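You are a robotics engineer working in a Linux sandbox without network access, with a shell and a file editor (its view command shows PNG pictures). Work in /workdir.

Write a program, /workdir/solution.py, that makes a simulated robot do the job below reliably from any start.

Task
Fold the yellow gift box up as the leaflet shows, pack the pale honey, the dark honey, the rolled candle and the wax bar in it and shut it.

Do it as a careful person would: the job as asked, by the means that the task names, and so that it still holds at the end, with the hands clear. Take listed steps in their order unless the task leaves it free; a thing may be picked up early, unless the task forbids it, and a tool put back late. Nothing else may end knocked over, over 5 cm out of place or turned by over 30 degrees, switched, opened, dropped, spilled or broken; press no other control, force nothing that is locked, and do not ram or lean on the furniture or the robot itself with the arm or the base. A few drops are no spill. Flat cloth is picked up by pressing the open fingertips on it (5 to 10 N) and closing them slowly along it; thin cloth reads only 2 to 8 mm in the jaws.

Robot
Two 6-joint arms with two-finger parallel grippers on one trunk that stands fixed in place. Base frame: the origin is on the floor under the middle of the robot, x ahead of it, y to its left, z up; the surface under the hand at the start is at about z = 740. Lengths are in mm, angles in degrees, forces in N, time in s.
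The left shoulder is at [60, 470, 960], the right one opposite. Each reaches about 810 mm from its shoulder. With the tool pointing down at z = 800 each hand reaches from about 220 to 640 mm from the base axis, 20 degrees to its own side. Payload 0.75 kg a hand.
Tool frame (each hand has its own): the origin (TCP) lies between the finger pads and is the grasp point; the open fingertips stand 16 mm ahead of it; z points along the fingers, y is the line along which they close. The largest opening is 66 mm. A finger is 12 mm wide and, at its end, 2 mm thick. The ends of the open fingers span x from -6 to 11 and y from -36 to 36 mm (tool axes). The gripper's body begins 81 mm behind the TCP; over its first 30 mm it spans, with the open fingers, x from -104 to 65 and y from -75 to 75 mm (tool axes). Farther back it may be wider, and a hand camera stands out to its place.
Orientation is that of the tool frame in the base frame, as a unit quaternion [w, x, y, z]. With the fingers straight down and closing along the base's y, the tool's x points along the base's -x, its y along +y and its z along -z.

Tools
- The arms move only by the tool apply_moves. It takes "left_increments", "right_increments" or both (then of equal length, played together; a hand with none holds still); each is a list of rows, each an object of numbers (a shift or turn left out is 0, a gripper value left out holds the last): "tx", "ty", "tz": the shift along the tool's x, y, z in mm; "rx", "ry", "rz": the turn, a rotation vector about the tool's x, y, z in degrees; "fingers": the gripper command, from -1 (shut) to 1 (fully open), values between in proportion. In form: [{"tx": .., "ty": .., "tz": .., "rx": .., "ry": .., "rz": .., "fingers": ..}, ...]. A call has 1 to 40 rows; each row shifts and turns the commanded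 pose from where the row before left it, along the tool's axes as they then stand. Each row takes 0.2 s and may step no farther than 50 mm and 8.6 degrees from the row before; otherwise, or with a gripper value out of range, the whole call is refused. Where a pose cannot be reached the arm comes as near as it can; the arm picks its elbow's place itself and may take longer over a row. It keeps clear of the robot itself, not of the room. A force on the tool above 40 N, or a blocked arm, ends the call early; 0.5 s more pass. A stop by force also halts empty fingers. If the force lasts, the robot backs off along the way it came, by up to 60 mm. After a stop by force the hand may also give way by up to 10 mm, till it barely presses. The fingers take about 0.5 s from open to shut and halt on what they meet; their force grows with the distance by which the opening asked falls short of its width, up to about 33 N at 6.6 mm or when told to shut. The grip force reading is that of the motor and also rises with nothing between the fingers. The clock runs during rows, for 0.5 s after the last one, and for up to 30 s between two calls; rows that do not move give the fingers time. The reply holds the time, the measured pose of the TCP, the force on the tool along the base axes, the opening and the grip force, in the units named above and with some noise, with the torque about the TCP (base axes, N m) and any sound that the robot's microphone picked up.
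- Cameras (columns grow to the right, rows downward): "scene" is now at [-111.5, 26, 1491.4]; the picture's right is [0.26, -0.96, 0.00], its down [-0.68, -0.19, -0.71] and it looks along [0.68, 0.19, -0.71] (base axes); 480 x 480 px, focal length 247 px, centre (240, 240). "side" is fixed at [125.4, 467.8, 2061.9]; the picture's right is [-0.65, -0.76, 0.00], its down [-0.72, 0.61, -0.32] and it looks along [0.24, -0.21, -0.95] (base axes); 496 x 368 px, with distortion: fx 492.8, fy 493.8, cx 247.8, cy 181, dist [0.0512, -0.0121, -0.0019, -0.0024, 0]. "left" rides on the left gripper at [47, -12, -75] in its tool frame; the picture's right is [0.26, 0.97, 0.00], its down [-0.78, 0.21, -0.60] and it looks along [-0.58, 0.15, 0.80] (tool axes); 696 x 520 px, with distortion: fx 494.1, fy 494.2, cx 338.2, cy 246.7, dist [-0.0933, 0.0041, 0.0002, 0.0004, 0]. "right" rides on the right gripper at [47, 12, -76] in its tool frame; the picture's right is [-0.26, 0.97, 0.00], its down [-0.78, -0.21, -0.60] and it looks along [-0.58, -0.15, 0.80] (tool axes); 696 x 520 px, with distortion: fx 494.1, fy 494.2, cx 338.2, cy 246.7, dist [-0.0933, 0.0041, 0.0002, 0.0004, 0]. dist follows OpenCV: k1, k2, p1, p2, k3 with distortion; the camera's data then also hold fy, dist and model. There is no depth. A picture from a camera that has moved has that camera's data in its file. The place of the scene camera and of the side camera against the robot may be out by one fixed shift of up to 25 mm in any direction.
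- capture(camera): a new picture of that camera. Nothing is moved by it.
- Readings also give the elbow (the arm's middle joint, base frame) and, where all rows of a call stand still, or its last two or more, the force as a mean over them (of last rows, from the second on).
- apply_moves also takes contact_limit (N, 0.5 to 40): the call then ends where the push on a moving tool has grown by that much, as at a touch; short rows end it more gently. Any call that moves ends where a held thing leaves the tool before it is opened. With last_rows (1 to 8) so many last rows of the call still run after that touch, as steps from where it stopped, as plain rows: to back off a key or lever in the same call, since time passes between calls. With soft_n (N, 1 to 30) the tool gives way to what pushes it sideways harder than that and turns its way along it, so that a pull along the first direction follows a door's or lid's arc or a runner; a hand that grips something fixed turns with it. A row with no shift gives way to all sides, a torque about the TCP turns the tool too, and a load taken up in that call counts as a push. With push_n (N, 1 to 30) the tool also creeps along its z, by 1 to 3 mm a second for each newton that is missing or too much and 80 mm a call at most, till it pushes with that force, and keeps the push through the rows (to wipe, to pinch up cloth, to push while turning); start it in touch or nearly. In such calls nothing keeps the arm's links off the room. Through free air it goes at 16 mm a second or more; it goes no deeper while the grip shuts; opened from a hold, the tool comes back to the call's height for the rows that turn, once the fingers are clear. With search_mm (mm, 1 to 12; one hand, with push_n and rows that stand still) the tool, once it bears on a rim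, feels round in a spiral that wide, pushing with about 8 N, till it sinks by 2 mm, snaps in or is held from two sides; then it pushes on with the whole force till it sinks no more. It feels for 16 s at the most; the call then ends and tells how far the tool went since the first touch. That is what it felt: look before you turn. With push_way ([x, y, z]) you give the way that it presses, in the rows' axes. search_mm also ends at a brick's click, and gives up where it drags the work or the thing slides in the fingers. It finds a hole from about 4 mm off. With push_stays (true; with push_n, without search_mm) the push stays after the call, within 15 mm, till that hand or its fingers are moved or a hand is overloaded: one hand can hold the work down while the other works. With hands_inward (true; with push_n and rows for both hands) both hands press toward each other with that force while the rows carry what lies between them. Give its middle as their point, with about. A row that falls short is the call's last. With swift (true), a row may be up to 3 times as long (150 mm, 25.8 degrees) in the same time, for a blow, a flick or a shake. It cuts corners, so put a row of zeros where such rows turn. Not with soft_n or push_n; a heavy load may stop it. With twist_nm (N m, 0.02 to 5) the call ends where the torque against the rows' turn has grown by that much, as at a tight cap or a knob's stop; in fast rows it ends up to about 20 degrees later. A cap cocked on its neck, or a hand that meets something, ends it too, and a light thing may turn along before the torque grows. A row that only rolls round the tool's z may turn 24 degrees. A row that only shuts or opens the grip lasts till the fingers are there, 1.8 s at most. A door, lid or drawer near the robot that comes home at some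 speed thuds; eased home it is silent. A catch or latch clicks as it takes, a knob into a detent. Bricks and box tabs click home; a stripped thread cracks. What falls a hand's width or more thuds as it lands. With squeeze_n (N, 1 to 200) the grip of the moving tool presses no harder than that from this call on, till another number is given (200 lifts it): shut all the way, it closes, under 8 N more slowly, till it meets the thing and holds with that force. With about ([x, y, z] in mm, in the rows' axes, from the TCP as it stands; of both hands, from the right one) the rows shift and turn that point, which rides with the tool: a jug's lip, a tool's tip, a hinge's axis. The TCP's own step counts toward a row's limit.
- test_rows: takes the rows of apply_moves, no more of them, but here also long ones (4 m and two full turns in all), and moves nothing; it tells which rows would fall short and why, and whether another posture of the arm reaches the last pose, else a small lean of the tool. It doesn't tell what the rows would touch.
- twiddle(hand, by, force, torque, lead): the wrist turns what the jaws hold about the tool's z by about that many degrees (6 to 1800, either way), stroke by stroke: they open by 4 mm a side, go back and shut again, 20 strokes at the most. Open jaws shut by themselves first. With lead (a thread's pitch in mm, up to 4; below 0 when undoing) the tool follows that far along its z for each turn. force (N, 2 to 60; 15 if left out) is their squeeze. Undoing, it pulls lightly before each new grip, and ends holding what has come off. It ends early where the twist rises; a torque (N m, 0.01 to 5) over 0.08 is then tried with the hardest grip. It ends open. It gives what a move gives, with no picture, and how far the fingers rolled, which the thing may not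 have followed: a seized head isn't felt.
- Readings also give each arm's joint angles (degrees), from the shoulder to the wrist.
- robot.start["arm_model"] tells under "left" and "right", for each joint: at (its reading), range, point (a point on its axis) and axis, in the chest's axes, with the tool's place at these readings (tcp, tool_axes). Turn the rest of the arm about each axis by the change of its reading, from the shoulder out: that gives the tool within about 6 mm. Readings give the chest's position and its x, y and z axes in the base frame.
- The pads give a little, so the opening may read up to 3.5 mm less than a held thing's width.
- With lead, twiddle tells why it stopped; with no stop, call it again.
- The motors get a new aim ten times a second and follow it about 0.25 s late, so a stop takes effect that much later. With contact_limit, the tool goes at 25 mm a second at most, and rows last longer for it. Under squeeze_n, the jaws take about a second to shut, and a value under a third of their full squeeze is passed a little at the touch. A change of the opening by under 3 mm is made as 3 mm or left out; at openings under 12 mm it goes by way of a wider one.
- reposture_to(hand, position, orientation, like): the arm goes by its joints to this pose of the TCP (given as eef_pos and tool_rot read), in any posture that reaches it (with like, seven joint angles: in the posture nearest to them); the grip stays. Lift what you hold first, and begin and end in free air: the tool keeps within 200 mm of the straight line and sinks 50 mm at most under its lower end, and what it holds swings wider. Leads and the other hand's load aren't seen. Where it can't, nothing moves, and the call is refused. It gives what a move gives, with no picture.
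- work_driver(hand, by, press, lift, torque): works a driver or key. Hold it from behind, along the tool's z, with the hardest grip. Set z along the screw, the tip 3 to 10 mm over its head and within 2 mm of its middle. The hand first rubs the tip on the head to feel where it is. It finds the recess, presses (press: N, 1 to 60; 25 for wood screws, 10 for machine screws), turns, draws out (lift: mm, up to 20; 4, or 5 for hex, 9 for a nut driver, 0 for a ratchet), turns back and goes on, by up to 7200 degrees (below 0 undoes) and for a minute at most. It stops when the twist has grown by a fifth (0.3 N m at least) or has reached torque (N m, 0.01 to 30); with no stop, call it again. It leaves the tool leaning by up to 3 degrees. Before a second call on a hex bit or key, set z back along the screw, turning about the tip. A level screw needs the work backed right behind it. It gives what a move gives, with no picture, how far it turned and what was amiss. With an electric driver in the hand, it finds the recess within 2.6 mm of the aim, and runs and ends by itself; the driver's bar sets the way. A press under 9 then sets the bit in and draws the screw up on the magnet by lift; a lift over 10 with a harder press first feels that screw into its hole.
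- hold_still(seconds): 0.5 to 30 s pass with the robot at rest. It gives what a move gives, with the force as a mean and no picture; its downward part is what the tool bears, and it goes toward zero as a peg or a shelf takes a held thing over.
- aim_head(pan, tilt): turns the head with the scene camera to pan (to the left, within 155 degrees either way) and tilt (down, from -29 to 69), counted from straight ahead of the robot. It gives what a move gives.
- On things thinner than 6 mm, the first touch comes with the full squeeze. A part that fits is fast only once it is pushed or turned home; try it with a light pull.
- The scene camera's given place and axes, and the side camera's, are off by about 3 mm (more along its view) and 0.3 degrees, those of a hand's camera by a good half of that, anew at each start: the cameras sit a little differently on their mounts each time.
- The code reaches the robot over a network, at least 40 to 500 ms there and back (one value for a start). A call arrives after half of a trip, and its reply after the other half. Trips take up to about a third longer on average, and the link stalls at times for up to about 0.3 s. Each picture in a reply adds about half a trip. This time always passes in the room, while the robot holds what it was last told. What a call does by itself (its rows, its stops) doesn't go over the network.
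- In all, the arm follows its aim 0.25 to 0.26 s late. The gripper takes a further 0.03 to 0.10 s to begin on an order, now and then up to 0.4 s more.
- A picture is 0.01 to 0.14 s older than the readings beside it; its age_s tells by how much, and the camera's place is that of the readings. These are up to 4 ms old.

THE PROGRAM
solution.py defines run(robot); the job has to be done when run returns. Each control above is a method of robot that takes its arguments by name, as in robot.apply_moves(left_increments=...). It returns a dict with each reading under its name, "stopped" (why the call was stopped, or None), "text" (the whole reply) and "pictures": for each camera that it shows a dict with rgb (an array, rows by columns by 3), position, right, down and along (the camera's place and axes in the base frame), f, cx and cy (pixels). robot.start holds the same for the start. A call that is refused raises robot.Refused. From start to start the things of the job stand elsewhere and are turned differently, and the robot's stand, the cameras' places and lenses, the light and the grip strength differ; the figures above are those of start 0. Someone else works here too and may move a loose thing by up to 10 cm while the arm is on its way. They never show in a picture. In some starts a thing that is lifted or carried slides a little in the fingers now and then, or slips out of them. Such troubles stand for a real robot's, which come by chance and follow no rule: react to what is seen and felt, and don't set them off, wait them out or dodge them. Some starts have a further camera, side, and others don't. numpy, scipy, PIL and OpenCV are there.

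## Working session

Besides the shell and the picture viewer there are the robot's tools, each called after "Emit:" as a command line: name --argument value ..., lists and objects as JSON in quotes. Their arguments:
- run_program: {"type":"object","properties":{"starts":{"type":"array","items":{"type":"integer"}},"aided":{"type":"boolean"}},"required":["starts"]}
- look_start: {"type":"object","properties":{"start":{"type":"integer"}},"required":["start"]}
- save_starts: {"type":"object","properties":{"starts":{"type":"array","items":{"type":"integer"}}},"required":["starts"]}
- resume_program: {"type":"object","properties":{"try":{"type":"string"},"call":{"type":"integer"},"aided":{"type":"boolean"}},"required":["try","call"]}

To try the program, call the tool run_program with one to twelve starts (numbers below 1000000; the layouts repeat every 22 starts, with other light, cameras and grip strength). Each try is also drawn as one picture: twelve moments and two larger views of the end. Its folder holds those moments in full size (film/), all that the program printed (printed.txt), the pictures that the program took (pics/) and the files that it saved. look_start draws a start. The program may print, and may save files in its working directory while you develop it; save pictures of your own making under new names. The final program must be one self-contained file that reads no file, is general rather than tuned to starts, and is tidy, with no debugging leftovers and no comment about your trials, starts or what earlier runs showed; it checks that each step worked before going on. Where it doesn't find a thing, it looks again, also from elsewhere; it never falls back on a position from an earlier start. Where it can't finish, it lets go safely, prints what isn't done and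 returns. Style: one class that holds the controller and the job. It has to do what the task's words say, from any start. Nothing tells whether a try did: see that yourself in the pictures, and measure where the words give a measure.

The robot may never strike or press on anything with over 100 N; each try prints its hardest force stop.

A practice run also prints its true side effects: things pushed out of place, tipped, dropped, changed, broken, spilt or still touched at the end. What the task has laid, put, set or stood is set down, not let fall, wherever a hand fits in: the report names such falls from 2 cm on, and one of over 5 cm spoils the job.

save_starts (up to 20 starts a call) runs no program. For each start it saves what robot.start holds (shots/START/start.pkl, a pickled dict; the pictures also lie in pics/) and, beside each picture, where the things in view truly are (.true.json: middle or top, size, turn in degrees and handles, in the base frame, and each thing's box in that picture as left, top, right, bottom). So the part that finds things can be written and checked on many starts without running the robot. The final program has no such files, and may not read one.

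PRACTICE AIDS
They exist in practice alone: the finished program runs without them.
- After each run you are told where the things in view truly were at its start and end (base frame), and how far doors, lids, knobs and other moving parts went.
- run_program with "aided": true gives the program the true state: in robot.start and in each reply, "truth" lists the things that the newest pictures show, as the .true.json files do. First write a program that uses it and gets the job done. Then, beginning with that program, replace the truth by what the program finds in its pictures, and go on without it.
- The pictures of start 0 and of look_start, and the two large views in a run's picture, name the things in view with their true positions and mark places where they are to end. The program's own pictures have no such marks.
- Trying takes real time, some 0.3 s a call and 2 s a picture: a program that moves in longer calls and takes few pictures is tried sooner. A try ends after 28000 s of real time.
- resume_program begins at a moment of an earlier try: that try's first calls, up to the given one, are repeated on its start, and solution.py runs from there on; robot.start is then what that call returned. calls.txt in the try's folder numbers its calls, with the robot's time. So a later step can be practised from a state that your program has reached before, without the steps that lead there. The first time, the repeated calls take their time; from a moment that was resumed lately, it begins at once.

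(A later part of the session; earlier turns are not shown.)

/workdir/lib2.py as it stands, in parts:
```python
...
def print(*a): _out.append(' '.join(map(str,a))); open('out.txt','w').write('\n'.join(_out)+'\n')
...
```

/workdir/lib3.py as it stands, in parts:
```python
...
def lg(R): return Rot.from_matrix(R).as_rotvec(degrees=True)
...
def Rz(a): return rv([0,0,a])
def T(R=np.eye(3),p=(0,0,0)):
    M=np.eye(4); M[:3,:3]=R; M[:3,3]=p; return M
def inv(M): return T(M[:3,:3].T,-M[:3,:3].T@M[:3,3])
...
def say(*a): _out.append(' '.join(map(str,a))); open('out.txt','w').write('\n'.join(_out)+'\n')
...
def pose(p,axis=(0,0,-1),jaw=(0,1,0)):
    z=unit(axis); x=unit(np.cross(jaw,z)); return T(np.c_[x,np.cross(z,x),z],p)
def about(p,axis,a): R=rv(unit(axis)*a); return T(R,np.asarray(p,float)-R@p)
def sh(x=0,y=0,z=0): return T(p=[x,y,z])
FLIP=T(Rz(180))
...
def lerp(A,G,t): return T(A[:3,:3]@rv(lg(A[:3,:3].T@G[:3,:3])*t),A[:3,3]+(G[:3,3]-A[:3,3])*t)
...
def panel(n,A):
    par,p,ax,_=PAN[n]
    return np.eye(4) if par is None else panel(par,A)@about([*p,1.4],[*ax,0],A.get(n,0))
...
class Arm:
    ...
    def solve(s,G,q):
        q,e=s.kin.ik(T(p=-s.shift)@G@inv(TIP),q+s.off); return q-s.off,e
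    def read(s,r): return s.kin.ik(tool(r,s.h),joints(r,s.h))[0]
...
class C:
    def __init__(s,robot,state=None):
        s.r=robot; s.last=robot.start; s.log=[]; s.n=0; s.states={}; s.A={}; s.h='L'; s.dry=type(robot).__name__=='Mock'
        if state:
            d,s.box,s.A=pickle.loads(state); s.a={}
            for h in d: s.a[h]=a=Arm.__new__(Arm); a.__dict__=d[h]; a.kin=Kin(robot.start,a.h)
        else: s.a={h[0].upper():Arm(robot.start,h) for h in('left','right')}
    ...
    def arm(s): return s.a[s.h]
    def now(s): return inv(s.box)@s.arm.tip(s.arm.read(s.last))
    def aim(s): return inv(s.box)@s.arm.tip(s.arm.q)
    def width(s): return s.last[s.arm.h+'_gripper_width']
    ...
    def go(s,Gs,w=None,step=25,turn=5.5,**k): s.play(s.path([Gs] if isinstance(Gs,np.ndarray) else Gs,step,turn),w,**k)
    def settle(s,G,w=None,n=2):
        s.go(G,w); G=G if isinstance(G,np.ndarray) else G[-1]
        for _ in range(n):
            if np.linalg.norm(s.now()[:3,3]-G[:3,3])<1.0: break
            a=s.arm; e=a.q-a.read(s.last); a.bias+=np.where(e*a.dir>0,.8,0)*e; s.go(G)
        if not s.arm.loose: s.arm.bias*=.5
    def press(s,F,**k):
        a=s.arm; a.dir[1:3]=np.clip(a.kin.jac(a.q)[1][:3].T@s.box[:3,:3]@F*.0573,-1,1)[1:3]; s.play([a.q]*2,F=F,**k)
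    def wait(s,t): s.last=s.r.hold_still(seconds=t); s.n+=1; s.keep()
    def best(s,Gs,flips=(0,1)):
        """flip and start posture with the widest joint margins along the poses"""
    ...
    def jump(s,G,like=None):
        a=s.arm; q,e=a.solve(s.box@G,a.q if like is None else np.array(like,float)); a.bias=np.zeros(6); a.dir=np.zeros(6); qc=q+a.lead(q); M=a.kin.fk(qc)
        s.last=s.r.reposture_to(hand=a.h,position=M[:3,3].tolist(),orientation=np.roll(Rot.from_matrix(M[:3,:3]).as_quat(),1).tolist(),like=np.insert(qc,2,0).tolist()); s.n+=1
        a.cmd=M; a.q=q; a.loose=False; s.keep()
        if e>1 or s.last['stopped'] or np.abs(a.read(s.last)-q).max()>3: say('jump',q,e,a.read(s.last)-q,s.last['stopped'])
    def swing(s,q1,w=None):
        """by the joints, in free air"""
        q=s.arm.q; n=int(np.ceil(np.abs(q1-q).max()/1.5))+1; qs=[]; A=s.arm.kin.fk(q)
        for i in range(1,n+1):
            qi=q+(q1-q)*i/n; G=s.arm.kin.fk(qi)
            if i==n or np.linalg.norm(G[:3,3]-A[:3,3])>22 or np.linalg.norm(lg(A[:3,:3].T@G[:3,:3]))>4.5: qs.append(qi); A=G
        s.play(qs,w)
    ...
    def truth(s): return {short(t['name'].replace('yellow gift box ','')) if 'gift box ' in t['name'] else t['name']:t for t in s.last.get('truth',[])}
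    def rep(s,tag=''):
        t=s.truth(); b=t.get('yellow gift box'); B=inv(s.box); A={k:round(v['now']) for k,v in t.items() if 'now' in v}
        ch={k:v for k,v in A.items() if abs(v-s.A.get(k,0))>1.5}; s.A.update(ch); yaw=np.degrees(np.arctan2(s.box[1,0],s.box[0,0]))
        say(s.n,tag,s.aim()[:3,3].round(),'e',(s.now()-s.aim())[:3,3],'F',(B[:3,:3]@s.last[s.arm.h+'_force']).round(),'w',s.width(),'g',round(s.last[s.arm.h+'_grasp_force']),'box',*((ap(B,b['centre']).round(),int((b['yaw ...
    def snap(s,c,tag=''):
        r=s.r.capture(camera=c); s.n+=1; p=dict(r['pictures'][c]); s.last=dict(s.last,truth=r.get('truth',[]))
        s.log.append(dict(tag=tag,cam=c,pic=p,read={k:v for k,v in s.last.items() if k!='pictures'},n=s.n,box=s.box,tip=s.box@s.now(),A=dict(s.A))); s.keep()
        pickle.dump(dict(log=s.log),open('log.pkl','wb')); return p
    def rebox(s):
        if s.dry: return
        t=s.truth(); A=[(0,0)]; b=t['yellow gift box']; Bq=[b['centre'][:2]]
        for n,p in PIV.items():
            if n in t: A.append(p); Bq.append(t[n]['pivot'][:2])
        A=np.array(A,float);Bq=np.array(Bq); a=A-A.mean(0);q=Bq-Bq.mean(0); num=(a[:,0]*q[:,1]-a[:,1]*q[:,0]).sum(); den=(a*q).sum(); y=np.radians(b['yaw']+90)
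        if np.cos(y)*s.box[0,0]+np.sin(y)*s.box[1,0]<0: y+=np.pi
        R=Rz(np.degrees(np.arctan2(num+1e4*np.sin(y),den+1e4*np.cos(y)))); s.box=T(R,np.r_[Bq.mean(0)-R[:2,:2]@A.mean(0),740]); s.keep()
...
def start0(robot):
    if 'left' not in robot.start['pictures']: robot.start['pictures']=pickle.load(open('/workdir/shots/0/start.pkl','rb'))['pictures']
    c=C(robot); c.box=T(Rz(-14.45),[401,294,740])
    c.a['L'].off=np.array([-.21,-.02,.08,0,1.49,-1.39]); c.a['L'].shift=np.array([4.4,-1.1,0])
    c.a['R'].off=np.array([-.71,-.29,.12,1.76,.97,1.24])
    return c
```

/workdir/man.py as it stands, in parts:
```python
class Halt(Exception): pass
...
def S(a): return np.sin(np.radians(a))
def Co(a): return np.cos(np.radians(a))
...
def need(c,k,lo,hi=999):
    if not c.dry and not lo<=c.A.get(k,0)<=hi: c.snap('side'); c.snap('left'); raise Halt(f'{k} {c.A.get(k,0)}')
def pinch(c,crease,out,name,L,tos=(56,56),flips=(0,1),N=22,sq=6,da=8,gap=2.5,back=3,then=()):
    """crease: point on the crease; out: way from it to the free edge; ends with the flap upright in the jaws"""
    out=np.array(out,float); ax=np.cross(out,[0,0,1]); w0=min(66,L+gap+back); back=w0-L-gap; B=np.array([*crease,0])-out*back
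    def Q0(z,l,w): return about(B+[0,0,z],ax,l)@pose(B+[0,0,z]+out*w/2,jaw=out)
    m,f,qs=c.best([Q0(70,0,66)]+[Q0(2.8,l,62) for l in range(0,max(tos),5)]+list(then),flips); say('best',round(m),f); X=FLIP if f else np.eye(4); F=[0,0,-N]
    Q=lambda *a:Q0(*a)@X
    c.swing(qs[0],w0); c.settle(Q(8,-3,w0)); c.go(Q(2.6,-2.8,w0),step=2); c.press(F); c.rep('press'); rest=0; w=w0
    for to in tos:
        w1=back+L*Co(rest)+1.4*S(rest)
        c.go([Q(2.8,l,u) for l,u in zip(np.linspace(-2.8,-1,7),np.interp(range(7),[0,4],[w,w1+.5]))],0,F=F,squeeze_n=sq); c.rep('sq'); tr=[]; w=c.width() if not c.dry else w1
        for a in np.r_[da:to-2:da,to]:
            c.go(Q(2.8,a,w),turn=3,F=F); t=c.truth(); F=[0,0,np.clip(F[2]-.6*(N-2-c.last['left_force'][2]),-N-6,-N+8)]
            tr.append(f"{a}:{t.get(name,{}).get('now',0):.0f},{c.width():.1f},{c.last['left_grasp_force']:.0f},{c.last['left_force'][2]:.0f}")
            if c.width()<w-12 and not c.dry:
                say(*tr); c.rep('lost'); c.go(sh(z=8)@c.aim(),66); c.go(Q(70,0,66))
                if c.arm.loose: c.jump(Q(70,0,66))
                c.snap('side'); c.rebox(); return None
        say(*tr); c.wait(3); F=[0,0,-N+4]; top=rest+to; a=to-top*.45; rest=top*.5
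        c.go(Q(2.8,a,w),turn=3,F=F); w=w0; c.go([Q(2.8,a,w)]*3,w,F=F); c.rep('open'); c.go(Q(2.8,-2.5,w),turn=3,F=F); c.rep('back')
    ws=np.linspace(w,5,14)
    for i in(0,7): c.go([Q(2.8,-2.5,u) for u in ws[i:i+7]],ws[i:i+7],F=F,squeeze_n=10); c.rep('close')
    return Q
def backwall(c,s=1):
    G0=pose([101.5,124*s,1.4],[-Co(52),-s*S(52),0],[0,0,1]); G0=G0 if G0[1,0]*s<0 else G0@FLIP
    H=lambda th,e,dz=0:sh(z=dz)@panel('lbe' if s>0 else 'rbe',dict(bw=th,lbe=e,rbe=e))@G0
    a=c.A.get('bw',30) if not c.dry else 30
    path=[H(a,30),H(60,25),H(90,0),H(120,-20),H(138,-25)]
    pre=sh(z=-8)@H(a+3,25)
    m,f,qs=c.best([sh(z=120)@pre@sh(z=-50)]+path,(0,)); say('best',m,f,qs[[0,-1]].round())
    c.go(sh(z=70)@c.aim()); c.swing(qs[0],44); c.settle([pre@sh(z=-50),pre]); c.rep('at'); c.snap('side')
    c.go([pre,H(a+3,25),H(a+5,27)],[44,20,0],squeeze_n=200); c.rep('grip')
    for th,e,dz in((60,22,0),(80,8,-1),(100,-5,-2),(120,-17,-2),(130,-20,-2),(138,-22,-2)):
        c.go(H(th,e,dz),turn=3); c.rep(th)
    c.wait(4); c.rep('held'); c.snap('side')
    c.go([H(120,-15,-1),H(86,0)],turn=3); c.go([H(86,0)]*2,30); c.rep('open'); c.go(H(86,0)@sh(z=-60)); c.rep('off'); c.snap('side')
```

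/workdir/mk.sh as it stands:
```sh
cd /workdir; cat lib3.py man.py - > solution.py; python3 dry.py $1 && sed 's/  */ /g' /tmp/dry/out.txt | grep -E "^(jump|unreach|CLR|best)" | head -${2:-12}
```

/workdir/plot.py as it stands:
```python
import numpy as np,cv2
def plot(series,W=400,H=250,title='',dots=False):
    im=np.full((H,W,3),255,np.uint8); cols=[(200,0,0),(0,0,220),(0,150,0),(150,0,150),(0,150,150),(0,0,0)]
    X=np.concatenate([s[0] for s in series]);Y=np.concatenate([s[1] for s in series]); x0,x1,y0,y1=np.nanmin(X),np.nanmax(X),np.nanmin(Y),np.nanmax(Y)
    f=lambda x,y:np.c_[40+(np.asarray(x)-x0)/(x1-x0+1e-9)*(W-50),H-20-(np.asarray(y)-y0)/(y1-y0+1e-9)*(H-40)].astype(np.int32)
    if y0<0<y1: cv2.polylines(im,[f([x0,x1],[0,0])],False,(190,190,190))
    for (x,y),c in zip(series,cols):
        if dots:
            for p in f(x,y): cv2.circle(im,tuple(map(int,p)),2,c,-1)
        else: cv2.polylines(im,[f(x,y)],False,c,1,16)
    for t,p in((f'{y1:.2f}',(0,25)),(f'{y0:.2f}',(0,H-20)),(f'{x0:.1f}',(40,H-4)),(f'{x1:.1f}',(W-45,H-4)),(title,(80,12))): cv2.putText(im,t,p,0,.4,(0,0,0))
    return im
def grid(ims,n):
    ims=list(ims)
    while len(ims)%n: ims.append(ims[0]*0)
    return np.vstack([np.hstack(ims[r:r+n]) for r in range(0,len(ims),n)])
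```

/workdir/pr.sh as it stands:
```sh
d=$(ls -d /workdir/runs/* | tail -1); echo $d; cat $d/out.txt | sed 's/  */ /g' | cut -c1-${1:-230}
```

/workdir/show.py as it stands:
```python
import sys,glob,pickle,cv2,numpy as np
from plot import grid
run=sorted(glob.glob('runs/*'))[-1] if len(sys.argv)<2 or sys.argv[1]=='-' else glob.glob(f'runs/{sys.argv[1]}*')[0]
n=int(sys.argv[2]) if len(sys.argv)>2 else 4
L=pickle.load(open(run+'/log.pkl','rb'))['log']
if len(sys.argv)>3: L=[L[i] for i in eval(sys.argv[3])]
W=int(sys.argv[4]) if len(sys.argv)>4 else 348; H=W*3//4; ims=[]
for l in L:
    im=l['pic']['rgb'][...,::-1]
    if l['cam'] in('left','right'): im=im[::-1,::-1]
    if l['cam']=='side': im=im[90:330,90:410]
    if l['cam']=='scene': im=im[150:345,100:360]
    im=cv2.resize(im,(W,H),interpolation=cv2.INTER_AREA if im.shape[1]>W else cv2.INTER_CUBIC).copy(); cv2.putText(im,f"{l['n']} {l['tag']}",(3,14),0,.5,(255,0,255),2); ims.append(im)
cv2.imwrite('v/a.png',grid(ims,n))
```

Emit:
resume_program --try "026_start0" --call 1 --aided true

```text
start 0: the program ran to its end; ended at 84 s after 38 calls; force stops 2, the hardest at 45 N; side effects: none; picture: runs/034_start0/film.png
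truly, at the start (base frame, mm): yellow gift box middle [401.0, 294.0, 741.0], turned -104.0 degrees; pale honey middle [479.0, -148.0, 767.0], turned 146.0 degrees; yellow gift box inside top [405.0, 293.0, 743.0], turned -104.0 degrees; dark honey middle [413.0, -103.0, 767.0], turned 146.0 degrees; rolled candle middle [536.0, -65.0, 765.0], turned 146.0 degrees; wax bar middle [469.0, -20.0, 758.0], turned -124.0 degrees; yellow gift box right outer wall middle [370.0, 173.0, 741.0], turned to -0.0 degrees (shut 90.0, open 0.0); yellow gift box right front ear middle [288.0, 204.0, 741.0], turned to -0.0 degrees (shut 90.0, open 0.0); honey gift fittings board middle [474.0, -84.0, 744.0], turned 146.0 degrees; yellow gift box right wall top middle [361.0, 139.0, 741.0], turned to 0.0 degrees (shut 90.0, open 0.0); yellow gift box front wall middle [316.0, 316.0, 741.0], turned to 0.0 degrees (shut 90.0, open 0.0); yellow gift box right back ear middle [456.0, 161.0, 741.0], turned to 0.0 degrees (shut 90.0, open 0.0); yellow gift box right inner wall middle [353.0, 106.0, 741.0], turned to 0.0 degrees (shut 90.0, open 0.0); yellow gift box back wall middle [486.0, 272.0, 741.0], turned to -0.0 degrees (shut 90.0, open 0.0); yellow gift box left front ear middle [345.0, 427.0, 741.0], turned to -0.0 degrees (shut 90.0, open 0.0); yellow gift box left outer wall middle [432.0, 415.0, 741.0], turned to -0.0 degrees (shut 90.0, open 0.0)
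truly, at the end (base frame, mm): yellow gift box middle [400.0, 283.0, 742.0], turned -103.0 degrees; pale honey middle [479.0, -148.0, 767.0], turned 146.0 degrees; yellow gift box inside top [404.0, 283.0, 743.0], turned -103.0 degrees; dark honey middle [413.0, -103.0, 767.0], turned 146.0 degrees; rolled candle middle [536.0, -65.0, 765.0], turned 146.0 degrees; wax bar middle [469.0, -20.0, 758.0], turned -124.0 degrees; yellow gift box right outer wall middle [373.0, 162.0, 742.0], turned to -0.0 degrees (shut 90.0, open 0.0); yellow gift box right back ear middle [459.0, 152.0, 742.0], turned to 0.1 degrees (shut 90.0, open 0.0); yellow gift box back wall middle [486.0, 264.0, 742.0], turned to -0.0 degrees (shut 90.0, open 0.0); yellow gift box right wall top middle [365.0, 128.0, 742.0], turned to 0.0 degrees (shut 90.0, open 0.0); yellow gift box right front ear middle [290.0, 190.0, 742.0], turned to 0.0 degrees (shut 90.0, open 0.0); yellow gift box right inner wall middle [357.0, 94.0, 742.0], turned to 0.0 degrees (shut 90.0, open 0.0); yellow gift box front wall middle [315.0, 303.0, 742.0], turned to -0.0 degrees (shut 90.0, open 0.0); yellow gift box right lid wing middle [547.0, 142.0, 742.0], turned to 0.1 degrees (shut 90.0, open 0.0); yellow gift box lid middle [570.0, 245.0, 742.0], turned to 0.0 degrees (shut 90.0, open 0.0); honey gift fittings board middle [474.0, -84.0, 744.0], turned 146.0 degrees
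truly, parts that move: yellow gift box right outer wall turns from 90 (shut) to 0 (open) degrees: -0 at the start, -0 to -0 on the way, -0 at the end; yellow gift box right front ear turns from 90 (shut) to 0 (open) degrees: -0 at the start, -0 to -0 on the way, 0 at the end; yellow gift box right wall top turns from 90 (shut) to 0 (open) degrees: 0 at the start, 0 to 0 on the way, 0 at the end; yellow gift box front wall turns from 90 (shut) to 0 (open) degrees: 0 at the start, 0 to 0 on the way, -0 at the end; yellow gift box right back ear turns from 90 (shut) to 0 (open) degrees: 0 at the start, 0 to 0.1 on the way, 0.1 at the end; yellow gift box right inner wall turns from 90 (shut) to 0 (open) degrees: 0 at the start, 0 to 0 on the way, 0 at the end; yellow gift box back wall turns from 90 (shut) to 0 (open) degrees: -0 at the start, -0 to 0.1 on the way, -0 at the end; yellow gift box left front ear turns from 90 (shut) to 0 (open) degrees: -0 at the start, -0 to -0 on the way, 0 at the end
```

```bash
cd /workdir && ./pr.sh 260
```

```text
/workdir/runs/034_start0
best -7 1
unreachable [ 10. 32.1 94.3 181.2 -55.1 -4. ] 6
unreachable [ 9.6 34.6 94.7 182.6 -52.4 -5.2] 8
unreachable [ 9.3 37.2 94.8 184. -49.8 -6.6] 9
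unreachable [ 9.3 37.2 94.8 184. -49.8 -6.6] 9
unreachable [ 9.3 37.2 94.8 184. -49.8 -6.6] 9
unreachable [ 9.4 37.5 94.8 183.9 -49.5 -6.5] 9
unreachable [ 9.4 37.7 94.8 183.9 -49.3 -6.5] 9
unreachable [ 9.4 37.9 94.8 183.8 -49. -6.4] 9
8 press [ 84. 116. 1.] e [ 4.7 19.3 6.4] F [ 2. -2. 10.] w 58.1 g 0 box [ 0. -0. 2.] 0 0 
unreachable [ 9.4 37.9 94.8 183.8 -49.1 -6.4] 9
unreachable [ 9.6 37.8 94.8 183.4 -49. -5.9] 8
unreachable [ 9.8 37.8 94.9 183. -49. -5.5] 8
unreachable [ 10. 37.8 94.9 182.6 -49. -5.1] 8
unreachable [ 10.1 37.7 94.9 182.2 -48.9 -4.6] 7
unreachable [ 10.3 37.7 95. 181.8 -48.9 -4.2] 7
unreachable [ 10.4 37.6 95. 181.4 -48.9 -3.8] 6
9 sq [ 84. 115. 2.] e [ 0.4 20.6 0.7] F [-1. 0. 6.] w 0.0 g 13 box [ 2. 21. 2.] 2 0 
unreachable [ 13. 37.5 95.3 177.3 -48.6 1.6] 2
15 STOP stopped in row 3 (left hand): the force on the tool passed its limit at 40 N (the readings are from after the 
16 STOP stopped in row 2 (left hand): the force on the tool passed its limit at 45 N (the readings are from after the 
8:-0,0.0,12,16 16:-0,0.0,13,19 24:-0,0.0,12,20 32:-0,0.0,12,19 40:0,0.0,12,30 48:0,0.0,12,6 56:0,0.0,13,7
19 open [ 84. 112. 18.] e [-5.4 1.8 1.1] F [10. -5. 6.] w 58.3 g 0 box [ 3. -20. 2.] 0 0 
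unreachable [ 10.9 37.5 95.1 179.6 -48.8 -2.1] 5
unreachable [ 9.6 37.8 94.8 183.4 -49. -6. ] 8
20 back [ 84. 116. 2.] e [-9. 6. 3.3] F [ 1. -1. 6.] w 58.7 g 0 box [ 1. -18. 2.] 1 0 
unreachable [ 9.4 37.9 94.8 183.8 -49.1 -6.4] 9
unreachable [ 9.7 37.8 94.8 183.4 -49. -5.9] 8
unreachable [ 10. 37.8 94.9 183. -49. -5.3] 8
unreachable [ 10.2 37.7 94.9 182.6 -48.9 -4.8] 8
unreachable [ 10.5 37.7 95. 182.2 -48.9 -4.3] 7
unreachable [ 10.6 37.6 95. 181.8 -48.9 -3.8] 7
unreachable [ 10.8 37.6 95. 181.4 -48.9 -3.4] 6
21 sq [ 84. 112. 2.] e [-8.8 4.2 2. ] F [ 3. -1. 5.] w 31.0 g 0 box [ 2. -12. 2.] 1 0 
unreachable [ 12.6 37.4 95.2 177.3 -48.7 1.2] 2
8:0,0.0,11,2
22 lost [ 84. 102. 5.] e [-13. 6.3 2.7] F [-2. 1. 2.] w 0.0 g 11 box [ 2. -8. 2.] 2 0 
unreachable [ 12.3 31.7 94.5 176.7 -55.1 1. ] 2
unreachable [ 10.3 29.8 93.6 180. -58.1 -3. ] 5
jump [ 10.3 29.8 93.6 180. -58.1 -3. ] 5.0 [ -0.5 -1.1 0.3 -178.9 115.6 178.2] None
best -7 1
unreachable [ 11. 31.8 94.9 181.2 -54.8 -1.5] 6
unreachable [ 10.7 34.3 95.3 182.6 -52. -2.7] 8
unreachable [ 10.4 36.9 95.4 184. -49.3 -4.1] 9
unreachable [ 10.4 36.9 95.4 184. -49.3 -4.1] 9
unreachable [ 10.4 36.9 95.4 184. -49.3 -4.1] 9
unreachable [ 10.4 37.1 95.4 184. -49.1 -4. ] 9
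unreachable [ 10.5 37.4 95.4 183.9 -48.8 -3.9] 9
unreachable [ 10.5 37.6 95.4 183.8 -48.6 -3.9] 9
32 press [ 84. 116. 1.] e [ -47.1 -194.2 171.3] F [2. 1. 3.] w 59.6 g 0 box [ 0. -0. 2.] 0 0 
unreachable [ 10.5 37.6 95.4 183.8 -48.6 -3.9] 9
unreachable [ 10.7 37.5 95.5 183.4 -48.6 -3.4] 8
unreachable [ 10.9 37.5 95.5 183. -48.6 -3. ] 8
unreachable [ 11. 37.5 95.5 182.6 -48.6 -2.5] 8
unreachable [ 11.2 37.4 95.5 182.2 -48.6 -2.1] 7
unreachable [ 11.3 37.4 95.5 181.8 -48.6 -1.6] 7
unreachable [ 11.5 37.4 95.5 181.4 -48.6 -1.2] 6
33 sq [ 84. 115. 2.] e [ -58.7 -199.3 163.5] F [ 2. 0. -1.] w 31.7 g 0 box [ 0. -0. 2.] 0 0 
unreachable [ 13.5 37.2 95.6 177.3 -48.6 3.5] 2
8:0,5.0,0,-3
34 lost [ 84. 103. 5.] e [-122.2 -216. 146.6] F [ 2. 0. -3.] w 5.0 g 0 box [ 0. -0. 2.] 0 0 
unreachable [ 13.4 31.5 94.9 176.7 -55.1 3.6] 2
unreachable [ 11.3 29.5 94.2 180. -57.8 -0.4] 5
38 [ 84. 120. 70.] e [ -55.7 -202. 207.2] F [ 0. -1. -6.] w 66.1 g 0 box [-0. -0. 2.] 0 0 
[ 11.3 29.5 94.2 180. -57.8 -0.4] [ 1. -0. 0.]
```

```bash
cd /workdir && python3 - <<'E'
s=open('man.py').read()
s=s.replace("back=3,then=()):","back=3,then=(),grip=True):")
s=s.replace("    Q=lambda *a:Q0(*a)@X\n    c.swing(qs[0],w0)","    Q=lambda *a:Q0(*a)@X\n    if m<2: raise Halt('margin')\n    c.swing(qs[0],w0)")
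s=s.replace("c.rep('open'); c.go(Q(2.8,-2.5,w),turn=3,F=F); c.rep('back')\n","""c.rep('open'); left-=1
        if not left and not grip: c.go([Q(2.8,a,w)@sh(z=-z) for z in(5,70)],step=10); c.rep('off'); return Q
        c.go(Q(2.8,-2.5,w),turn=3,F=F); c.rep('back')
""").replace("rest=0; w=w0","rest=0; w=w0; left=len(tos)")
s=s.replace("if c.width()<w-12 and not c.dry:","if c.width()<w1-12 and not c.dry:")
s=s.replace("def backwall","""def frontwall(c,Q,goal):
    G=Q(12,0,2.8); G0=inv(panel('fw',dict(fw=90)))@pose([-56.5,G[1,3],24],jaw=G[:3,1]); H=lambda th:panel('fw',dict(fw=th))@G0
    c.go(Q(5,0,5),5); c.go(H(90),step=8); c.go([H(90)]*3,0,squeeze_n=200); c.rep('grip')
    D=inv(c.box)@goal; c.go([lerp(np.eye(4),D,t)@H(90) for t in np.linspace(0,1,9)[1:]],turn=3,step=12); c.box=goal; c.rep('carried')
    for th in(110,125,138): c.go(H(th),turn=3); c.rep(th)
    c.wait(4); c.rep('held'); c.go(H(84),turn=3); c.go([H(84)]*2,30); c.go(H(84)@sh(z=-70)); c.rep('off')
def backwall""")
open('man.py','w').write(s)
E
./mk.sh <<'E'
def job(robot):
    c=start0(robot); c.jump(c.aim())
    for k in range(2):
        if pinch(c,(56.5,-102),(1,0,0),'bw',60.1,tos=(40,40),grip=False): break
    c.go(sh(z=40)@c.aim()); c.snap('side'); c.rep(); need(c,'bw',20); c.rebox()
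    goal=T(Rz(20),[370,330,740]); D=inv(c.box)@goal
    then=[D@panel('fw',dict(fw=a))@pose([-79,-40,1.4],[1,0,0],[0,0,-1]) for a in(90,115,138)]
    for k in range(2):
        Q=pinch(c,(-56.5,-40),(-1,0,0),'fw',62.8,tos=(48,48),gap=2,then=then)
        if Q: break
    frontwall(c,Q,goal); c.snap('side'); c.rep(); c.rebox(); need(c,'fw',70)
    backwall(c)
E
python3 -c "
from lib3 import *
print((panel('fw',dict(fw=90))@pose([-79,-40,1.4],[1,0,0],[0,0,-1])).round(2))"
```

```text
dry ok 89
best 16 0
best 24 0
best 30.833232372278495 0 [[-30. 22. 101. 40. 91. 119.]
[[  0.   -1.    0.  -56.5]
 [ -1.    0.    0.  -40. ]
 [  0.   -0.   -1.   23.9]
 [  0.    0.    0.    1. ]]
```

Emit:
resume_program --try "026_start0" --call 1 --aided true

```text
start 0: the program ran to its end; ended at 101 s after 49 calls; force stops 0; side effects: gift right dust is still touched; gift right back ear is still touched; gift right side is still touched; picture: runs/035_start0/film.png
truly, at the start (base frame, mm): yellow gift box middle [401.0, 294.0, 741.0], turned -104.0 degrees; pale honey middle [479.0, -148.0, 767.0], turned 146.0 degrees; yellow gift box inside top [405.0, 293.0, 743.0], turned -104.0 degrees; dark honey middle [413.0, -103.0, 767.0], turned 146.0 degrees; rolled candle middle [536.0, -65.0, 765.0], turned 146.0 degrees; wax bar middle [469.0, -20.0, 758.0], turned -124.0 degrees; yellow gift box right outer wall middle [370.0, 173.0, 741.0], turned to -0.0 degrees (shut 90.0, open 0.0); yellow gift box right front ear middle [288.0, 204.0, 741.0], turned to -0.0 degrees (shut 90.0, open 0.0); honey gift fittings board middle [474.0, -84.0, 744.0], turned 146.0 degrees; yellow gift box right wall top middle [361.0, 139.0, 741.0], turned to 0.0 degrees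 (shut 90.0, open 0.0); yellow gift box front wall middle [316.0, 316.0, 741.0], turned to 0.0 degrees (shut 90.0, open 0.0); yellow gift box right back ear middle [456.0, 161.0, 741.0], turned to 0.0 degrees (shut 90.0, open 0.0); yellow gift box right inner wall middle [353.0, 106.0, 741.0], turned to 0.0 degrees (shut 90.0, open 0.0); yellow gift box back wall middle [486.0, 272.0, 741.0], turned to -0.0 degrees (shut 90.0, open 0.0); yellow gift box left front ear middle [345.0, 427.0, 741.0], turned to -0.0 degrees (shut 90.0, open 0.0); yellow gift box left outer wall middle [432.0, 415.0, 741.0], turned to -0.0 degrees (shut 90.0, open 0.0)
truly, at the end (base frame, mm): yellow gift box middle [389.0, 298.0, 829.0], turned -104.0 degrees; pale honey middle [479.0, -148.0, 767.0], turned 146.0 degrees; yellow gift box inside top [393.0, 297.0, 829.0], turned -104.0 degrees; dark honey middle [413.0, -103.0, 767.0], turned 146.0 degrees; rolled candle middle [536.0, -65.0, 765.0], turned 146.0 degrees; wax bar middle [469.0, -20.0, 758.0], turned -124.0 degrees; yellow gift box right back ear middle [444.0, 168.0, 854.0], turned to 0.3 degrees (shut 90.0, open 0.0); yellow gift box right lid wing middle [531.0, 155.0, 848.0], turned to -0.1 degrees (shut 90.0, open 0.0); yellow gift box right outer wall middle [359.0, 184.0, 869.0], turned to -7.1 degrees (shut 90.0, open 0.0); yellow gift box right wall top middle [350.0, 151.0, 877.0], turned to 0.1 degrees (shut 90.0, open 0.0); yellow gift box back wall middle [471.0, 272.0, 814.0], turned to 13.7 degrees (shut 90.0, open 0.0); yellow gift box right inner wall middle [341.0, 119.0, 885.0], turned to -0.0 degrees (shut 90.0, open 0.0); yellow gift box lid middle [555.0, 251.0, 812.0], turned to 0.1 degrees (shut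 90.0, open 0.0); yellow gift box right front ear middle [284.0, 222.0, 891.0], turned to 0.7 degrees (shut 90.0, open 0.0); yellow gift box tuck flap middle [635.0, 230.0, 810.0], turned to 0.0 degrees (shut 90.0, open 0.0); yellow gift box front wall middle [309.0, 327.0, 851.0], turned to -0.0 degrees (shut 90.0, open 0.0)
truly, parts that move: yellow gift box right outer wall turns from 90 (shut) to 0 (open) degrees: -0 at the start, -7.5 to 5 on the way, -7.1 at the end; yellow gift box right front ear turns from 90 (shut) to 0 (open) degrees: -0 at the start, -0 to 0.8 on the way, 0.7 at the end; yellow gift box right wall top turns from 90 (shut) to 0 (open) degrees: 0 at the start, 0 to 0.1 on the way, 0.1 at the end; yellow gift box front wall turns from 90 (shut) to 0 (open) degrees: 0 at the start, 0 to 0 on the way, -0 at the end; yellow gift box right back ear turns from 90 (shut) to 0 (open) degrees: 0 at the start, -0.9 to 9.5 on the way, 0.3 at the end; yellow gift box right inner wall turns from 90 (shut) to 0 (open) degrees: 0 at the start, 0 to 0 on the way, -0 at the end; yellow gift box back wall turns from 90 (shut) to 0 (open) degrees: -0 at the start, -0 to 41.8 on the way, 13.7 at the end; yellow gift box left front ear turns from 90 (shut) to 0 (open) degrees: -0 at the start, -0 to -0 on the way, -0 at the end
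```

```bash
cd /workdir && ./pr.sh 260; python3 show.py - 3
```

```text
/workdir/runs/035_start0
best 16 0
7 press [ 86. -102. 1.] e [-0.2 -0.4 -0.1] F [ 1. 1. 22.] w 65.3 g 0 box [ 0. -0. 1.] 0 0 
8 sq [ 85. -102. 2.] e [ 1.5 -0.3 -0.6] F [14. -4. 13.] w 61.9 g 6 box [ 0. -0. 2.] 0 0 bw=2
8:10,61.6,6,14 16:18,61.4,5,16 24:26,60.8,6,16 32:34,60.5,5,13 40:42,59.0,4,12
15 STOP stopped in row 5 (left hand): the held thing left the tool; the commanded pose is now the measured one
16 open [ 84. -102. 15.] e [-2.9 2.4 -0.7] F [-4. 4. 12.] w 65.0 g 0 box [-8. 3. 17.] 0 16 bw=16
17 back [ 86. -102. 1.] e [-2.4 2.1 2.2] F [-14. 6. 16.] w 65.3 g 0 box [-7. 2. 25.] 0 20 lid=4
18 sq [ 84. -102. 2.] e [-0.2 1.8 0.4] F [10. -3. 7.] w 64.6 g 5 box [-8. 2. 21.] 0 18 lid=2
19 STOP stopped in row 3 (left hand): the held thing left the tool; the commanded pose is now the measured one
8:16,45.5,0,1
19 lost [ 79. -100. 4.] e [0. 0. 0.] F [-1. 1. 1.] w 45.5 g 0 box [-6. 2. 13.] 0 11 lid=0
best 17 0
29 press [ 86. -102. 1.] e [-0.7 0.4 0. ] F [-2. 2. 21.] w 64.1 g 0 box [-8. -0. 12.] 0 10 rbe=8 row=4 bw=9
30 sq [ 85. -102. 2.] e [ 2.5 0.8 -1.7] F [15. -5. 12.] w 56.2 g 6 box [-0. 1. 12.] 0 11 rbe=4 row=0 bw=12
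8:12,56.2,5,11 16:17,56.0,5,14 24:25,56.0,4,14 32:33,55.8,4,13 40:40,55.8,5,14
38 open [ 84. -102. 15.] e [-2.6 2.4 -1.3] F [-8. 5. 19.] w 65.3 g 0 box [-12. 2. 2.] 0 1 bw=20
39 back [ 86. -102. 1.] e [-1.6 2.3 2.4] F [-15. 6. 21.] w 65.7 g 0 box [-6. 3. 28.] 0 21 bw=17 lid=5
40 sq [ 84. -102. 2.] e [0.8 2.4 0.5] F [ 7. -2. 12.] w 65.9 g 7 box [-7. 3. 23.] 0 19 lid=3
8:17,50.9,2,13 16:17,34.0,3,15
42 lost [ 85. -102. 12.] e [-11.4 1.4 -6.5] F [-5. -0. 15.] w 34.0 g 3 box [-4. 2. 13.] 0 12 lid=0
47 [ 92. -104. 110.] e [-0.5 -0.2 -0.7] F [ 0. -0. -5.] w 66.1 g 0 box [ 0. -3. 89.] 0 25 rbe=0 row=-7 bw=14
HALT bw 14
```

```bash
cd /workdir && python3 - <<'E'
s=open('lib3.py').read()
s=s.replace("    def wait(s,t):",'''    def bear(s,Gs,F,w=None,**k):
        """in firm contact: the path rides on where the tip has really got to"""
        a=s.arm; F=np.array(F,float); s.go([T(p=s.slip)@G for G in Gs],w,turn=3,F=F+s.corr,**k)
        if s.dry: return
        if s.last['stopped']: s.slip=(s.now()-Gs[-1])[:3,3]; a.bias*=0; return
        s.slip=(s.now()-Gs[-1])[:3,3]; a.q=a.solve(s.box@T(p=s.slip)@Gs[-1],a.q)[0]
        s.F=-s.box[:3,:3].T@s.last[a.h+'_force']; s.corr=np.clip(s.corr+.35*(F-s.F),-6,6)
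    def wait(s,t):''')
s=s.replace("s.h='L'; s.dry","s.h='L'; s.slip=np.zeros(3); s.corr=np.zeros(3); s.F=np.zeros(3); s.dry")
open('lib3.py','w').write(s)
s=open('man.py').read()
a=s.index('def pinch'); b=s.index('def frontwall')
s=s[:a]+'''def pinch(c,crease,out,name,L,tos=(56,56),flips=(0,1),N=21,H=4,sq=5,da=8,gap=2,back=4,then=(),grip=True):
    """crease: point on the crease; out: way from it to the free edge; ends with the flap upright in the jaws"""
    out=np.array(out,float); ax=np.cross(out,[0,0,1]); w0=min(66,L+gap+back); back=w0-L-gap; B=np.array([*crease,0])-out*back
    def Q0(z,l,w): return about(B+[0,0,z]-out*(2 if l>0 else 0),ax,l)@pose(B+[0,0,z]+out*w/2,jaw=out)
    m,f,qs=c.best([Q0(70,0,66)]+[Q0(2.8,l,62) for l in range(0,max(tos),5)]+list(then),flips); say('best',round(m),f); X=FLIP if f else np.eye(4); F=np.array([0,0,-N]); FH=F-out*H
    Q=lambda *a:Q0(*a)@X; l0=-1.7
    if m<2: raise Halt('margin')
    c.swing(qs[0],w0); c.settle(Q(8,l0,w0)); c.go(Q(2.6,l0,w0),step=2); c.press(F); c.rep('press'); rest=0; w=w0; left=len(tos); c.slip=np.zeros(3); c.corr=np.zeros(3)
    def note(a): return f"{a}:{c.truth().get(name,{}).get('now',0):.0f},{c.width():.1f},F{c.F@out:.0f},{-c.F[2]:.0f},s{c.slip@out:.1f}"
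    for to in tos:
        w1=back+L*Co(rest)+1.4*S(rest)-1
        c.bear([Q(2.4,l0,u) for u in np.interp(range(7),[0,4],[w,w1])],FH,0,squeeze_n=sq); tr=[note('sq')]; w=c.width() if not c.dry else w1
        for a in np.r_[da:to-2:da,to]:
            c.bear([Q(2.4,a,w)],FH); tr.append(note(a))
            if c.width()<w1-12 and not c.dry:
                say(*tr); c.rep('lost'); c.go(sh(z=8)@c.aim(),66); c.go(Q(70,0,66))
                if c.arm.loose: c.jump(Q(70,0,66))
                c.snap('side'); c.rebox(); return None
        c.wait(3); top=rest+to; a=to-top*.4; rest=top*.5; c.corr*=0; left-=1
        c.bear([Q(2.4,a,w)],FH); tr.append(note('r')); c.bear([Q(2.4,a,u) for u in np.linspace(w,w0,4)[1:]],F,np.linspace(w,w0,4)[1:]); w=w0; tr.append(note('o'))
        if not left and not grip: say(*tr); c.go([T(p=c.slip)@Q(2.8,a,w)@sh(z=-z) for z in(5,70)],step=10); c.rep('off'); return Q
        c.bear([Q(2.4,l0,w)],F); say(*tr,note('b')); c.rep('back'); c.corr*=0
    ws=np.linspace(w,5,14)
    for i in(0,7): c.bear([Q(2.4,l0,u) for u in ws[i:i+7]],F,ws[i:i+7],squeeze_n=10); c.rep('close')
    c.box=c.box@sh(*c.slip[:2])
    return Q
'''+s[b:]
open('man.py','w').write(s)
E
sed -n '/^def job/,$p' solution.py > job.txt; ./mk.sh < job.txt
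```

```text
dry ok 89
best 17 0
best 24 0
best 30.833232372278495 0 [[-30. 22. 101. 40. 91. 119.]
```

Emit:
resume_program --try "026_start0" --call 1 --aided true

```text
start 0: the program ran to its end; ended at 43 s after 29 calls; force stops 0; side effects: none; picture: runs/036_start0/film.png
truly, at the start (base frame, mm): yellow gift box middle [401.0, 294.0, 741.0], turned -104.0 degrees; pale honey middle [479.0, -148.0, 767.0], turned 146.0 degrees; yellow gift box inside top [405.0, 293.0, 743.0], turned -104.0 degrees; dark honey middle [413.0, -103.0, 767.0], turned 146.0 degrees; rolled candle middle [536.0, -65.0, 765.0], turned 146.0 degrees; wax bar middle [469.0, -20.0, 758.0], turned -124.0 degrees; yellow gift box right outer wall middle [370.0, 173.0, 741.0], turned to -0.0 degrees (shut 90.0, open 0.0); yellow gift box right front ear middle [288.0, 204.0, 741.0], turned to -0.0 degrees (shut 90.0, open 0.0); honey gift fittings board middle [474.0, -84.0, 744.0], turned 146.0 degrees; yellow gift box right wall top middle [361.0, 139.0, 741.0], turned to 0.0 degrees (shut 90.0, open 0.0); yellow gift box front wall middle [316.0, 316.0, 741.0], turned to 0.0 degrees (shut 90.0, open 0.0); yellow gift box right back ear middle [456.0, 161.0, 741.0], turned to 0.0 degrees (shut 90.0, open 0.0); yellow gift box right inner wall middle [353.0, 106.0, 741.0], turned to 0.0 degrees (shut 90.0, open 0.0); yellow gift box back wall middle [486.0, 272.0, 741.0], turned to -0.0 degrees (shut 90.0, open 0.0); yellow gift box left front ear middle [345.0, 427.0, 741.0], turned to -0.0 degrees (shut 90.0, open 0.0); yellow gift box left outer wall middle [432.0, 415.0, 741.0], turned to -0.0 degrees (shut 90.0, open 0.0)
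truly, at the end (base frame, mm): yellow gift box middle [395.0, 295.0, 742.0], turned -105.0 degrees; pale honey middle [479.0, -148.0, 767.0], turned 146.0 degrees; yellow gift box inside top [399.0, 294.0, 743.0], turned -105.0 degrees; dark honey middle [413.0, -103.0, 767.0], turned 146.0 degrees; rolled candle middle [536.0, -65.0, 765.0], turned 146.0 degrees; wax bar middle [469.0, -20.0, 758.0], turned -124.0 degrees; yellow gift box right back ear middle [448.0, 162.0, 742.0], turned to 0.2 degrees (shut 90.0, open 0.0); yellow gift box right lid wing middle [536.0, 148.0, 742.0], turned to 0.5 degrees (shut 90.0, open 0.0); yellow gift box right outer wall middle [362.0, 175.0, 741.0], turned to -0.0 degrees (shut 90.0, open 0.0); yellow gift box back wall middle [480.0, 272.0, 742.0], turned to 0.3 degrees (shut 90.0, open 0.0); yellow gift box right wall top middle [353.0, 141.0, 742.0], turned to 0.0 degrees (shut 90.0, open 0.0); yellow gift box right inner wall middle [344.0, 108.0, 742.0], turned to -0.0 degrees (shut 90.0, open 0.0); yellow gift box lid middle [563.0, 250.0, 742.0], turned to -0.4 degrees (shut 90.0, open 0.0); yellow gift box right front ear middle [281.0, 207.0, 742.0], turned to 0.1 degrees (shut 90.0, open 0.0); yellow gift box tuck flap middle [643.0, 228.0, 742.0], turned to 0.1 degrees (shut 90.0, open 0.0); yellow gift box front wall middle [310.0, 318.0, 742.0], turned to 0.0 degrees (shut 90.0, open 0.0)
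truly, parts that move: yellow gift box right outer wall turns from 90 (shut) to 0 (open) degrees: -0 at the start, -0 to -0 on the way, -0 at the end; yellow gift box right front ear turns from 90 (shut) to 0 (open) degrees: -0 at the start, -0 to 0.1 on the way, 0.1 at the end; yellow gift box right wall top turns from 90 (shut) to 0 (open) degrees: 0 at the start, 0 to 0 on the way, 0 at the end; yellow gift box front wall turns from 90 (shut) to 0 (open) degrees: 0 at the start, 0 to 0 on the way, 0 at the end; yellow gift box right back ear turns from 90 (shut) to 0 (open) degrees: 0 at the start, 0 to 5.4 on the way, 0.2 at the end; yellow gift box right inner wall turns from 90 (shut) to 0 (open) degrees: 0 at the start, 0 to 0 on the way, -0 at the end; yellow gift box back wall turns from 90 (shut) to 0 (open) degrees: -0 at the start, -0 to 9.9 on the way, 0.3 at the end; yellow gift box left front ear turns from 90 (shut) to 0 (open) degrees: -0 at the start, -0 to -0 on the way, -0 at the end
```

```bash
cd /workdir && ./pr.sh 330; python3 show.py - 3
```

```text
/workdir/runs/036_start0
best 17 0
7 press [ 86. -102. 2.] e [-1. 1. -0.5] F [-2. 1. 20.] w 65.9 g 0 box [ 0. -0. 2.] 0 0 
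sq:0,65.5,F-9,22,s0.3 8:10,65.2,F-9,15,s-1.1 16:0,50.2,F2,17,s-6.9
10 lost [ 77. -101. 10.] e [-0. 0. -0.] F [-2. 0. 17.] w 50.2 g 0 box [1. 0. 2.] 0 0 
best 16 0
19 press [ 86. -102. 2.] e [ 0.7 -0.4 -0.2] F [-3. 0. 21.] w 65.9 g 0 box [ 0. -0. 2.] 0 0 
sq:0,64.1,F-5,24,s1.2 8:10,63.7,F-9,17,s0.5 16:1,45.5,F-0,18,s-5.7
22 lost [ 78. -103. 9.] e [-0. 0. -0.] F [ 0. -0. 18.] w 45.5 g 0 box [ 2. -1. 2.] 0 0 
27 [ 89. -101. 110.] e [ 3. -0.9 0.1] F [-0. -0. -5.] w 65.5 g 0 box [ 0. -0. 2.] 0 0 
HALT bw 0
```

```bash
cd /workdir && ./mk.sh <<'E'
def job(robot):
    c=start0(robot); c.jump(c.aim())
    out=np.array([1.,0,0]); ax=np.cross(out,[0,0,1]); B=np.array([52.5,-102,0]); w0=66
    Q=lambda z,l,w: about(B+[0,0,z]-out*(2 if l>0 else 0),ax,l)@pose(B+[0,0,z]+out*w/2,jaw=out)
    m,f,qs=c.best([Q(70,0,66)]+[Q(2.8,l,62) for l in range(0,40,5)],(0,)); c.swing(qs[0],66)
    def note(a): return f"{a}:{c.truth().get('bw',{}).get('now',0):.1f},{c.width():.1f},g{c.last['left_grasp_force']:.0f},F{c.F@out:.0f},{-c.F[2]:.0f},s{c.slip@out:.1f},l{lg(c.now()[:3,:3]@Q(0,0,0)[:3,:3].T)@ax:.1f}"
    for sq,N,H,l0 in((11,22,4,-1.7),(11,22,4,-2.5),(5,22,4,-2.5),(11,22,0,-2.5),(16,24,4,-2.5),(8,22,9,-2.5),(8,22,4,-2.5),(11,16,4,-2.5)):
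        F=np.array([0,0,-N]); FH=F-out*H
        c.settle(Q(8,l0,w0),66); c.go(Q(2.6,l0,w0),step=2); c.press(F); c.slip=np.zeros(3); c.corr=np.zeros(3)
        c.bear([Q(2.4,l0,u) for u in np.interp(range(7),[0,4],[66,63.5])],FH,0,squeeze_n=sq); tr=[note('sq')]; w=c.width() if not c.dry else 63; ok=1
        for a in(8,16,20):
            c.bear([Q(2.4,a,w)],FH); tr.append(note(a))
            if c.width()<52 and not c.dry: ok=0; break
        if ok: c.corr*=0; c.bear([Q(2.4,-1,w)],FH); tr.append(note('r'))
        say((sq,N,H,l0),*tr); c.go([c.aim()]*3,66); c.go(Q(70,0,66))
        if c.arm.loose: c.jump(Q(70,0,66))
        c.snap('side'); c.rebox(); c.rep()
E
```

```text
dry ok 105
```

Emit:
resume_program --try "026_start0" --call 1 --aided true

```text
start 0: the program ran to its end; ended at 169 s after 106 calls; force stops 5, the hardest at 57 N; side effects: gift right back ear is still touched; gift right side is still touched; gift right dust is still touched; picture: runs/037_start0/film.png
truly, at the start (base frame, mm): yellow gift box middle [401.0, 294.0, 741.0], turned -104.0 degrees; pale honey middle [479.0, -148.0, 767.0], turned 146.0 degrees; yellow gift box inside top [405.0, 293.0, 743.0], turned -104.0 degrees; dark honey middle [413.0, -103.0, 767.0], turned 146.0 degrees; rolled candle middle [536.0, -65.0, 765.0], turned 146.0 degrees; wax bar middle [469.0, -20.0, 758.0], turned -124.0 degrees; yellow gift box right outer wall middle [370.0, 173.0, 741.0], turned to -0.0 degrees (shut 90.0, open 0.0); yellow gift box right front ear middle [288.0, 204.0, 741.0], turned to -0.0 degrees (shut 90.0, open 0.0); honey gift fittings board middle [474.0, -84.0, 744.0], turned 146.0 degrees; yellow gift box right wall top middle [361.0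, 139.0, 741.0], turned to 0.0 degrees (shut 90.0, open 0.0); yellow gift box front wall middle [316.0, 316.0, 741.0], turned to 0.0 degrees (shut 90.0, open 0.0); yellow gift box right back ear middle [456.0, 161.0, 741.0], turned to 0.0 degrees (shut 90.0, open 0.0); yellow gift box right inner wall middle [353.0, 106.0, 741.0], turned to 0.0 degrees (shut 90.0, open 0.0); yellow gift box back wall middle [486.0, 272.0, 741.0], turned to -0.0 degrees (shut 90.0, open 0.0); yellow gift box left front ear middle [345.0, 427.0, 741.0], turned to -0.0 degrees (shut 90.0, open 0.0); yellow gift box left outer wall middle [432.0, 415.0, 741.0], turned to -0.0 degrees (shut 90.0, open 0.0)
truly, at the end (base frame, mm): yellow gift box middle [370.0, 308.0, 800.0], turned -104.0 degrees; pale honey middle [479.0, -148.0, 767.0], turned 146.0 degrees; yellow gift box inside top [374.0, 307.0, 801.0], turned -104.0 degrees; dark honey middle [413.0, -103.0, 767.0], turned 146.0 degrees; rolled candle middle [536.0, -65.0, 765.0], turned 146.0 degrees; wax bar middle [469.0, -20.0, 758.0], turned -124.0 degrees; yellow gift box right back ear middle [427.0, 176.0, 805.0], turned to -1.6 degrees (shut 90.0, open 0.0); yellow gift box right lid wing middle [515.0, 165.0, 808.0], turned to -1.5 degrees (shut 90.0, open 0.0); yellow gift box right outer wall middle [341.0, 187.0, 806.0], turned to -4.7 degrees (shut 90.0, open 0.0); yellow gift box right wall top middle [332.0, 153.0, 805.0], turned to 0.6 degrees (shut 90.0, open 0.0); yellow gift box back wall middle [456.0, 287.0, 798.0], turned to 7.8 degrees (shut 90.0, open 0.0); yellow gift box right inner wall middle [324.0, 120.0, 805.0], turned to 0.4 degrees (shut 90.0, open 0.0); yellow gift box lid middle [540.0, 267.0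, 801.0], turned to -1.9 degrees (shut 90.0, open 0.0); yellow gift box right front ear middle [259.0, 217.0, 814.0], turned to 0.1 degrees (shut 90.0, open 0.0); yellow gift box tuck flap middle [620.0, 248.0, 804.0], turned to 0.2 degrees (shut 90.0, open 0.0); yellow gift box front wall middle [285.0, 329.0, 806.0], turned to 0.0 degrees (shut 90.0, open 0.0)
truly, parts that move: yellow gift box right outer wall turns from 90 (shut) to 0 (open) degrees: -0 at the start, -5 to 0.8 on the way, -4.7 at the end; yellow gift box right front ear turns from 90 (shut) to 0 (open) degrees: -0 at the start, -0 to 0.2 on the way, 0.1 at the end; yellow gift box right wall top turns from 90 (shut) to 0 (open) degrees: 0 at the start, 0 to 0.6 on the way, 0.6 at the end; yellow gift box front wall turns from 90 (shut) to 0 (open) degrees: 0 at the start, 0 to 0 on the way, 0 at the end; yellow gift box right back ear turns from 90 (shut) to 0 (open) degrees: 0 at the start, -2.9 to 10.1 on the way, -1.6 at the end; yellow gift box right inner wall turns from 90 (shut) to 0 (open) degrees: 0 at the start, 0 to 0.4 on the way, 0.4 at the end; yellow gift box back wall turns from 90 (shut) to 0 (open) degrees: -0 at the start, -0 to 28.8 on the way, 7.8 at the end; yellow gift box left front ear turns from 90 (shut) to 0 (open) degrees: -0 at the start, -0 to -0 on the way, -0 at the end
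```

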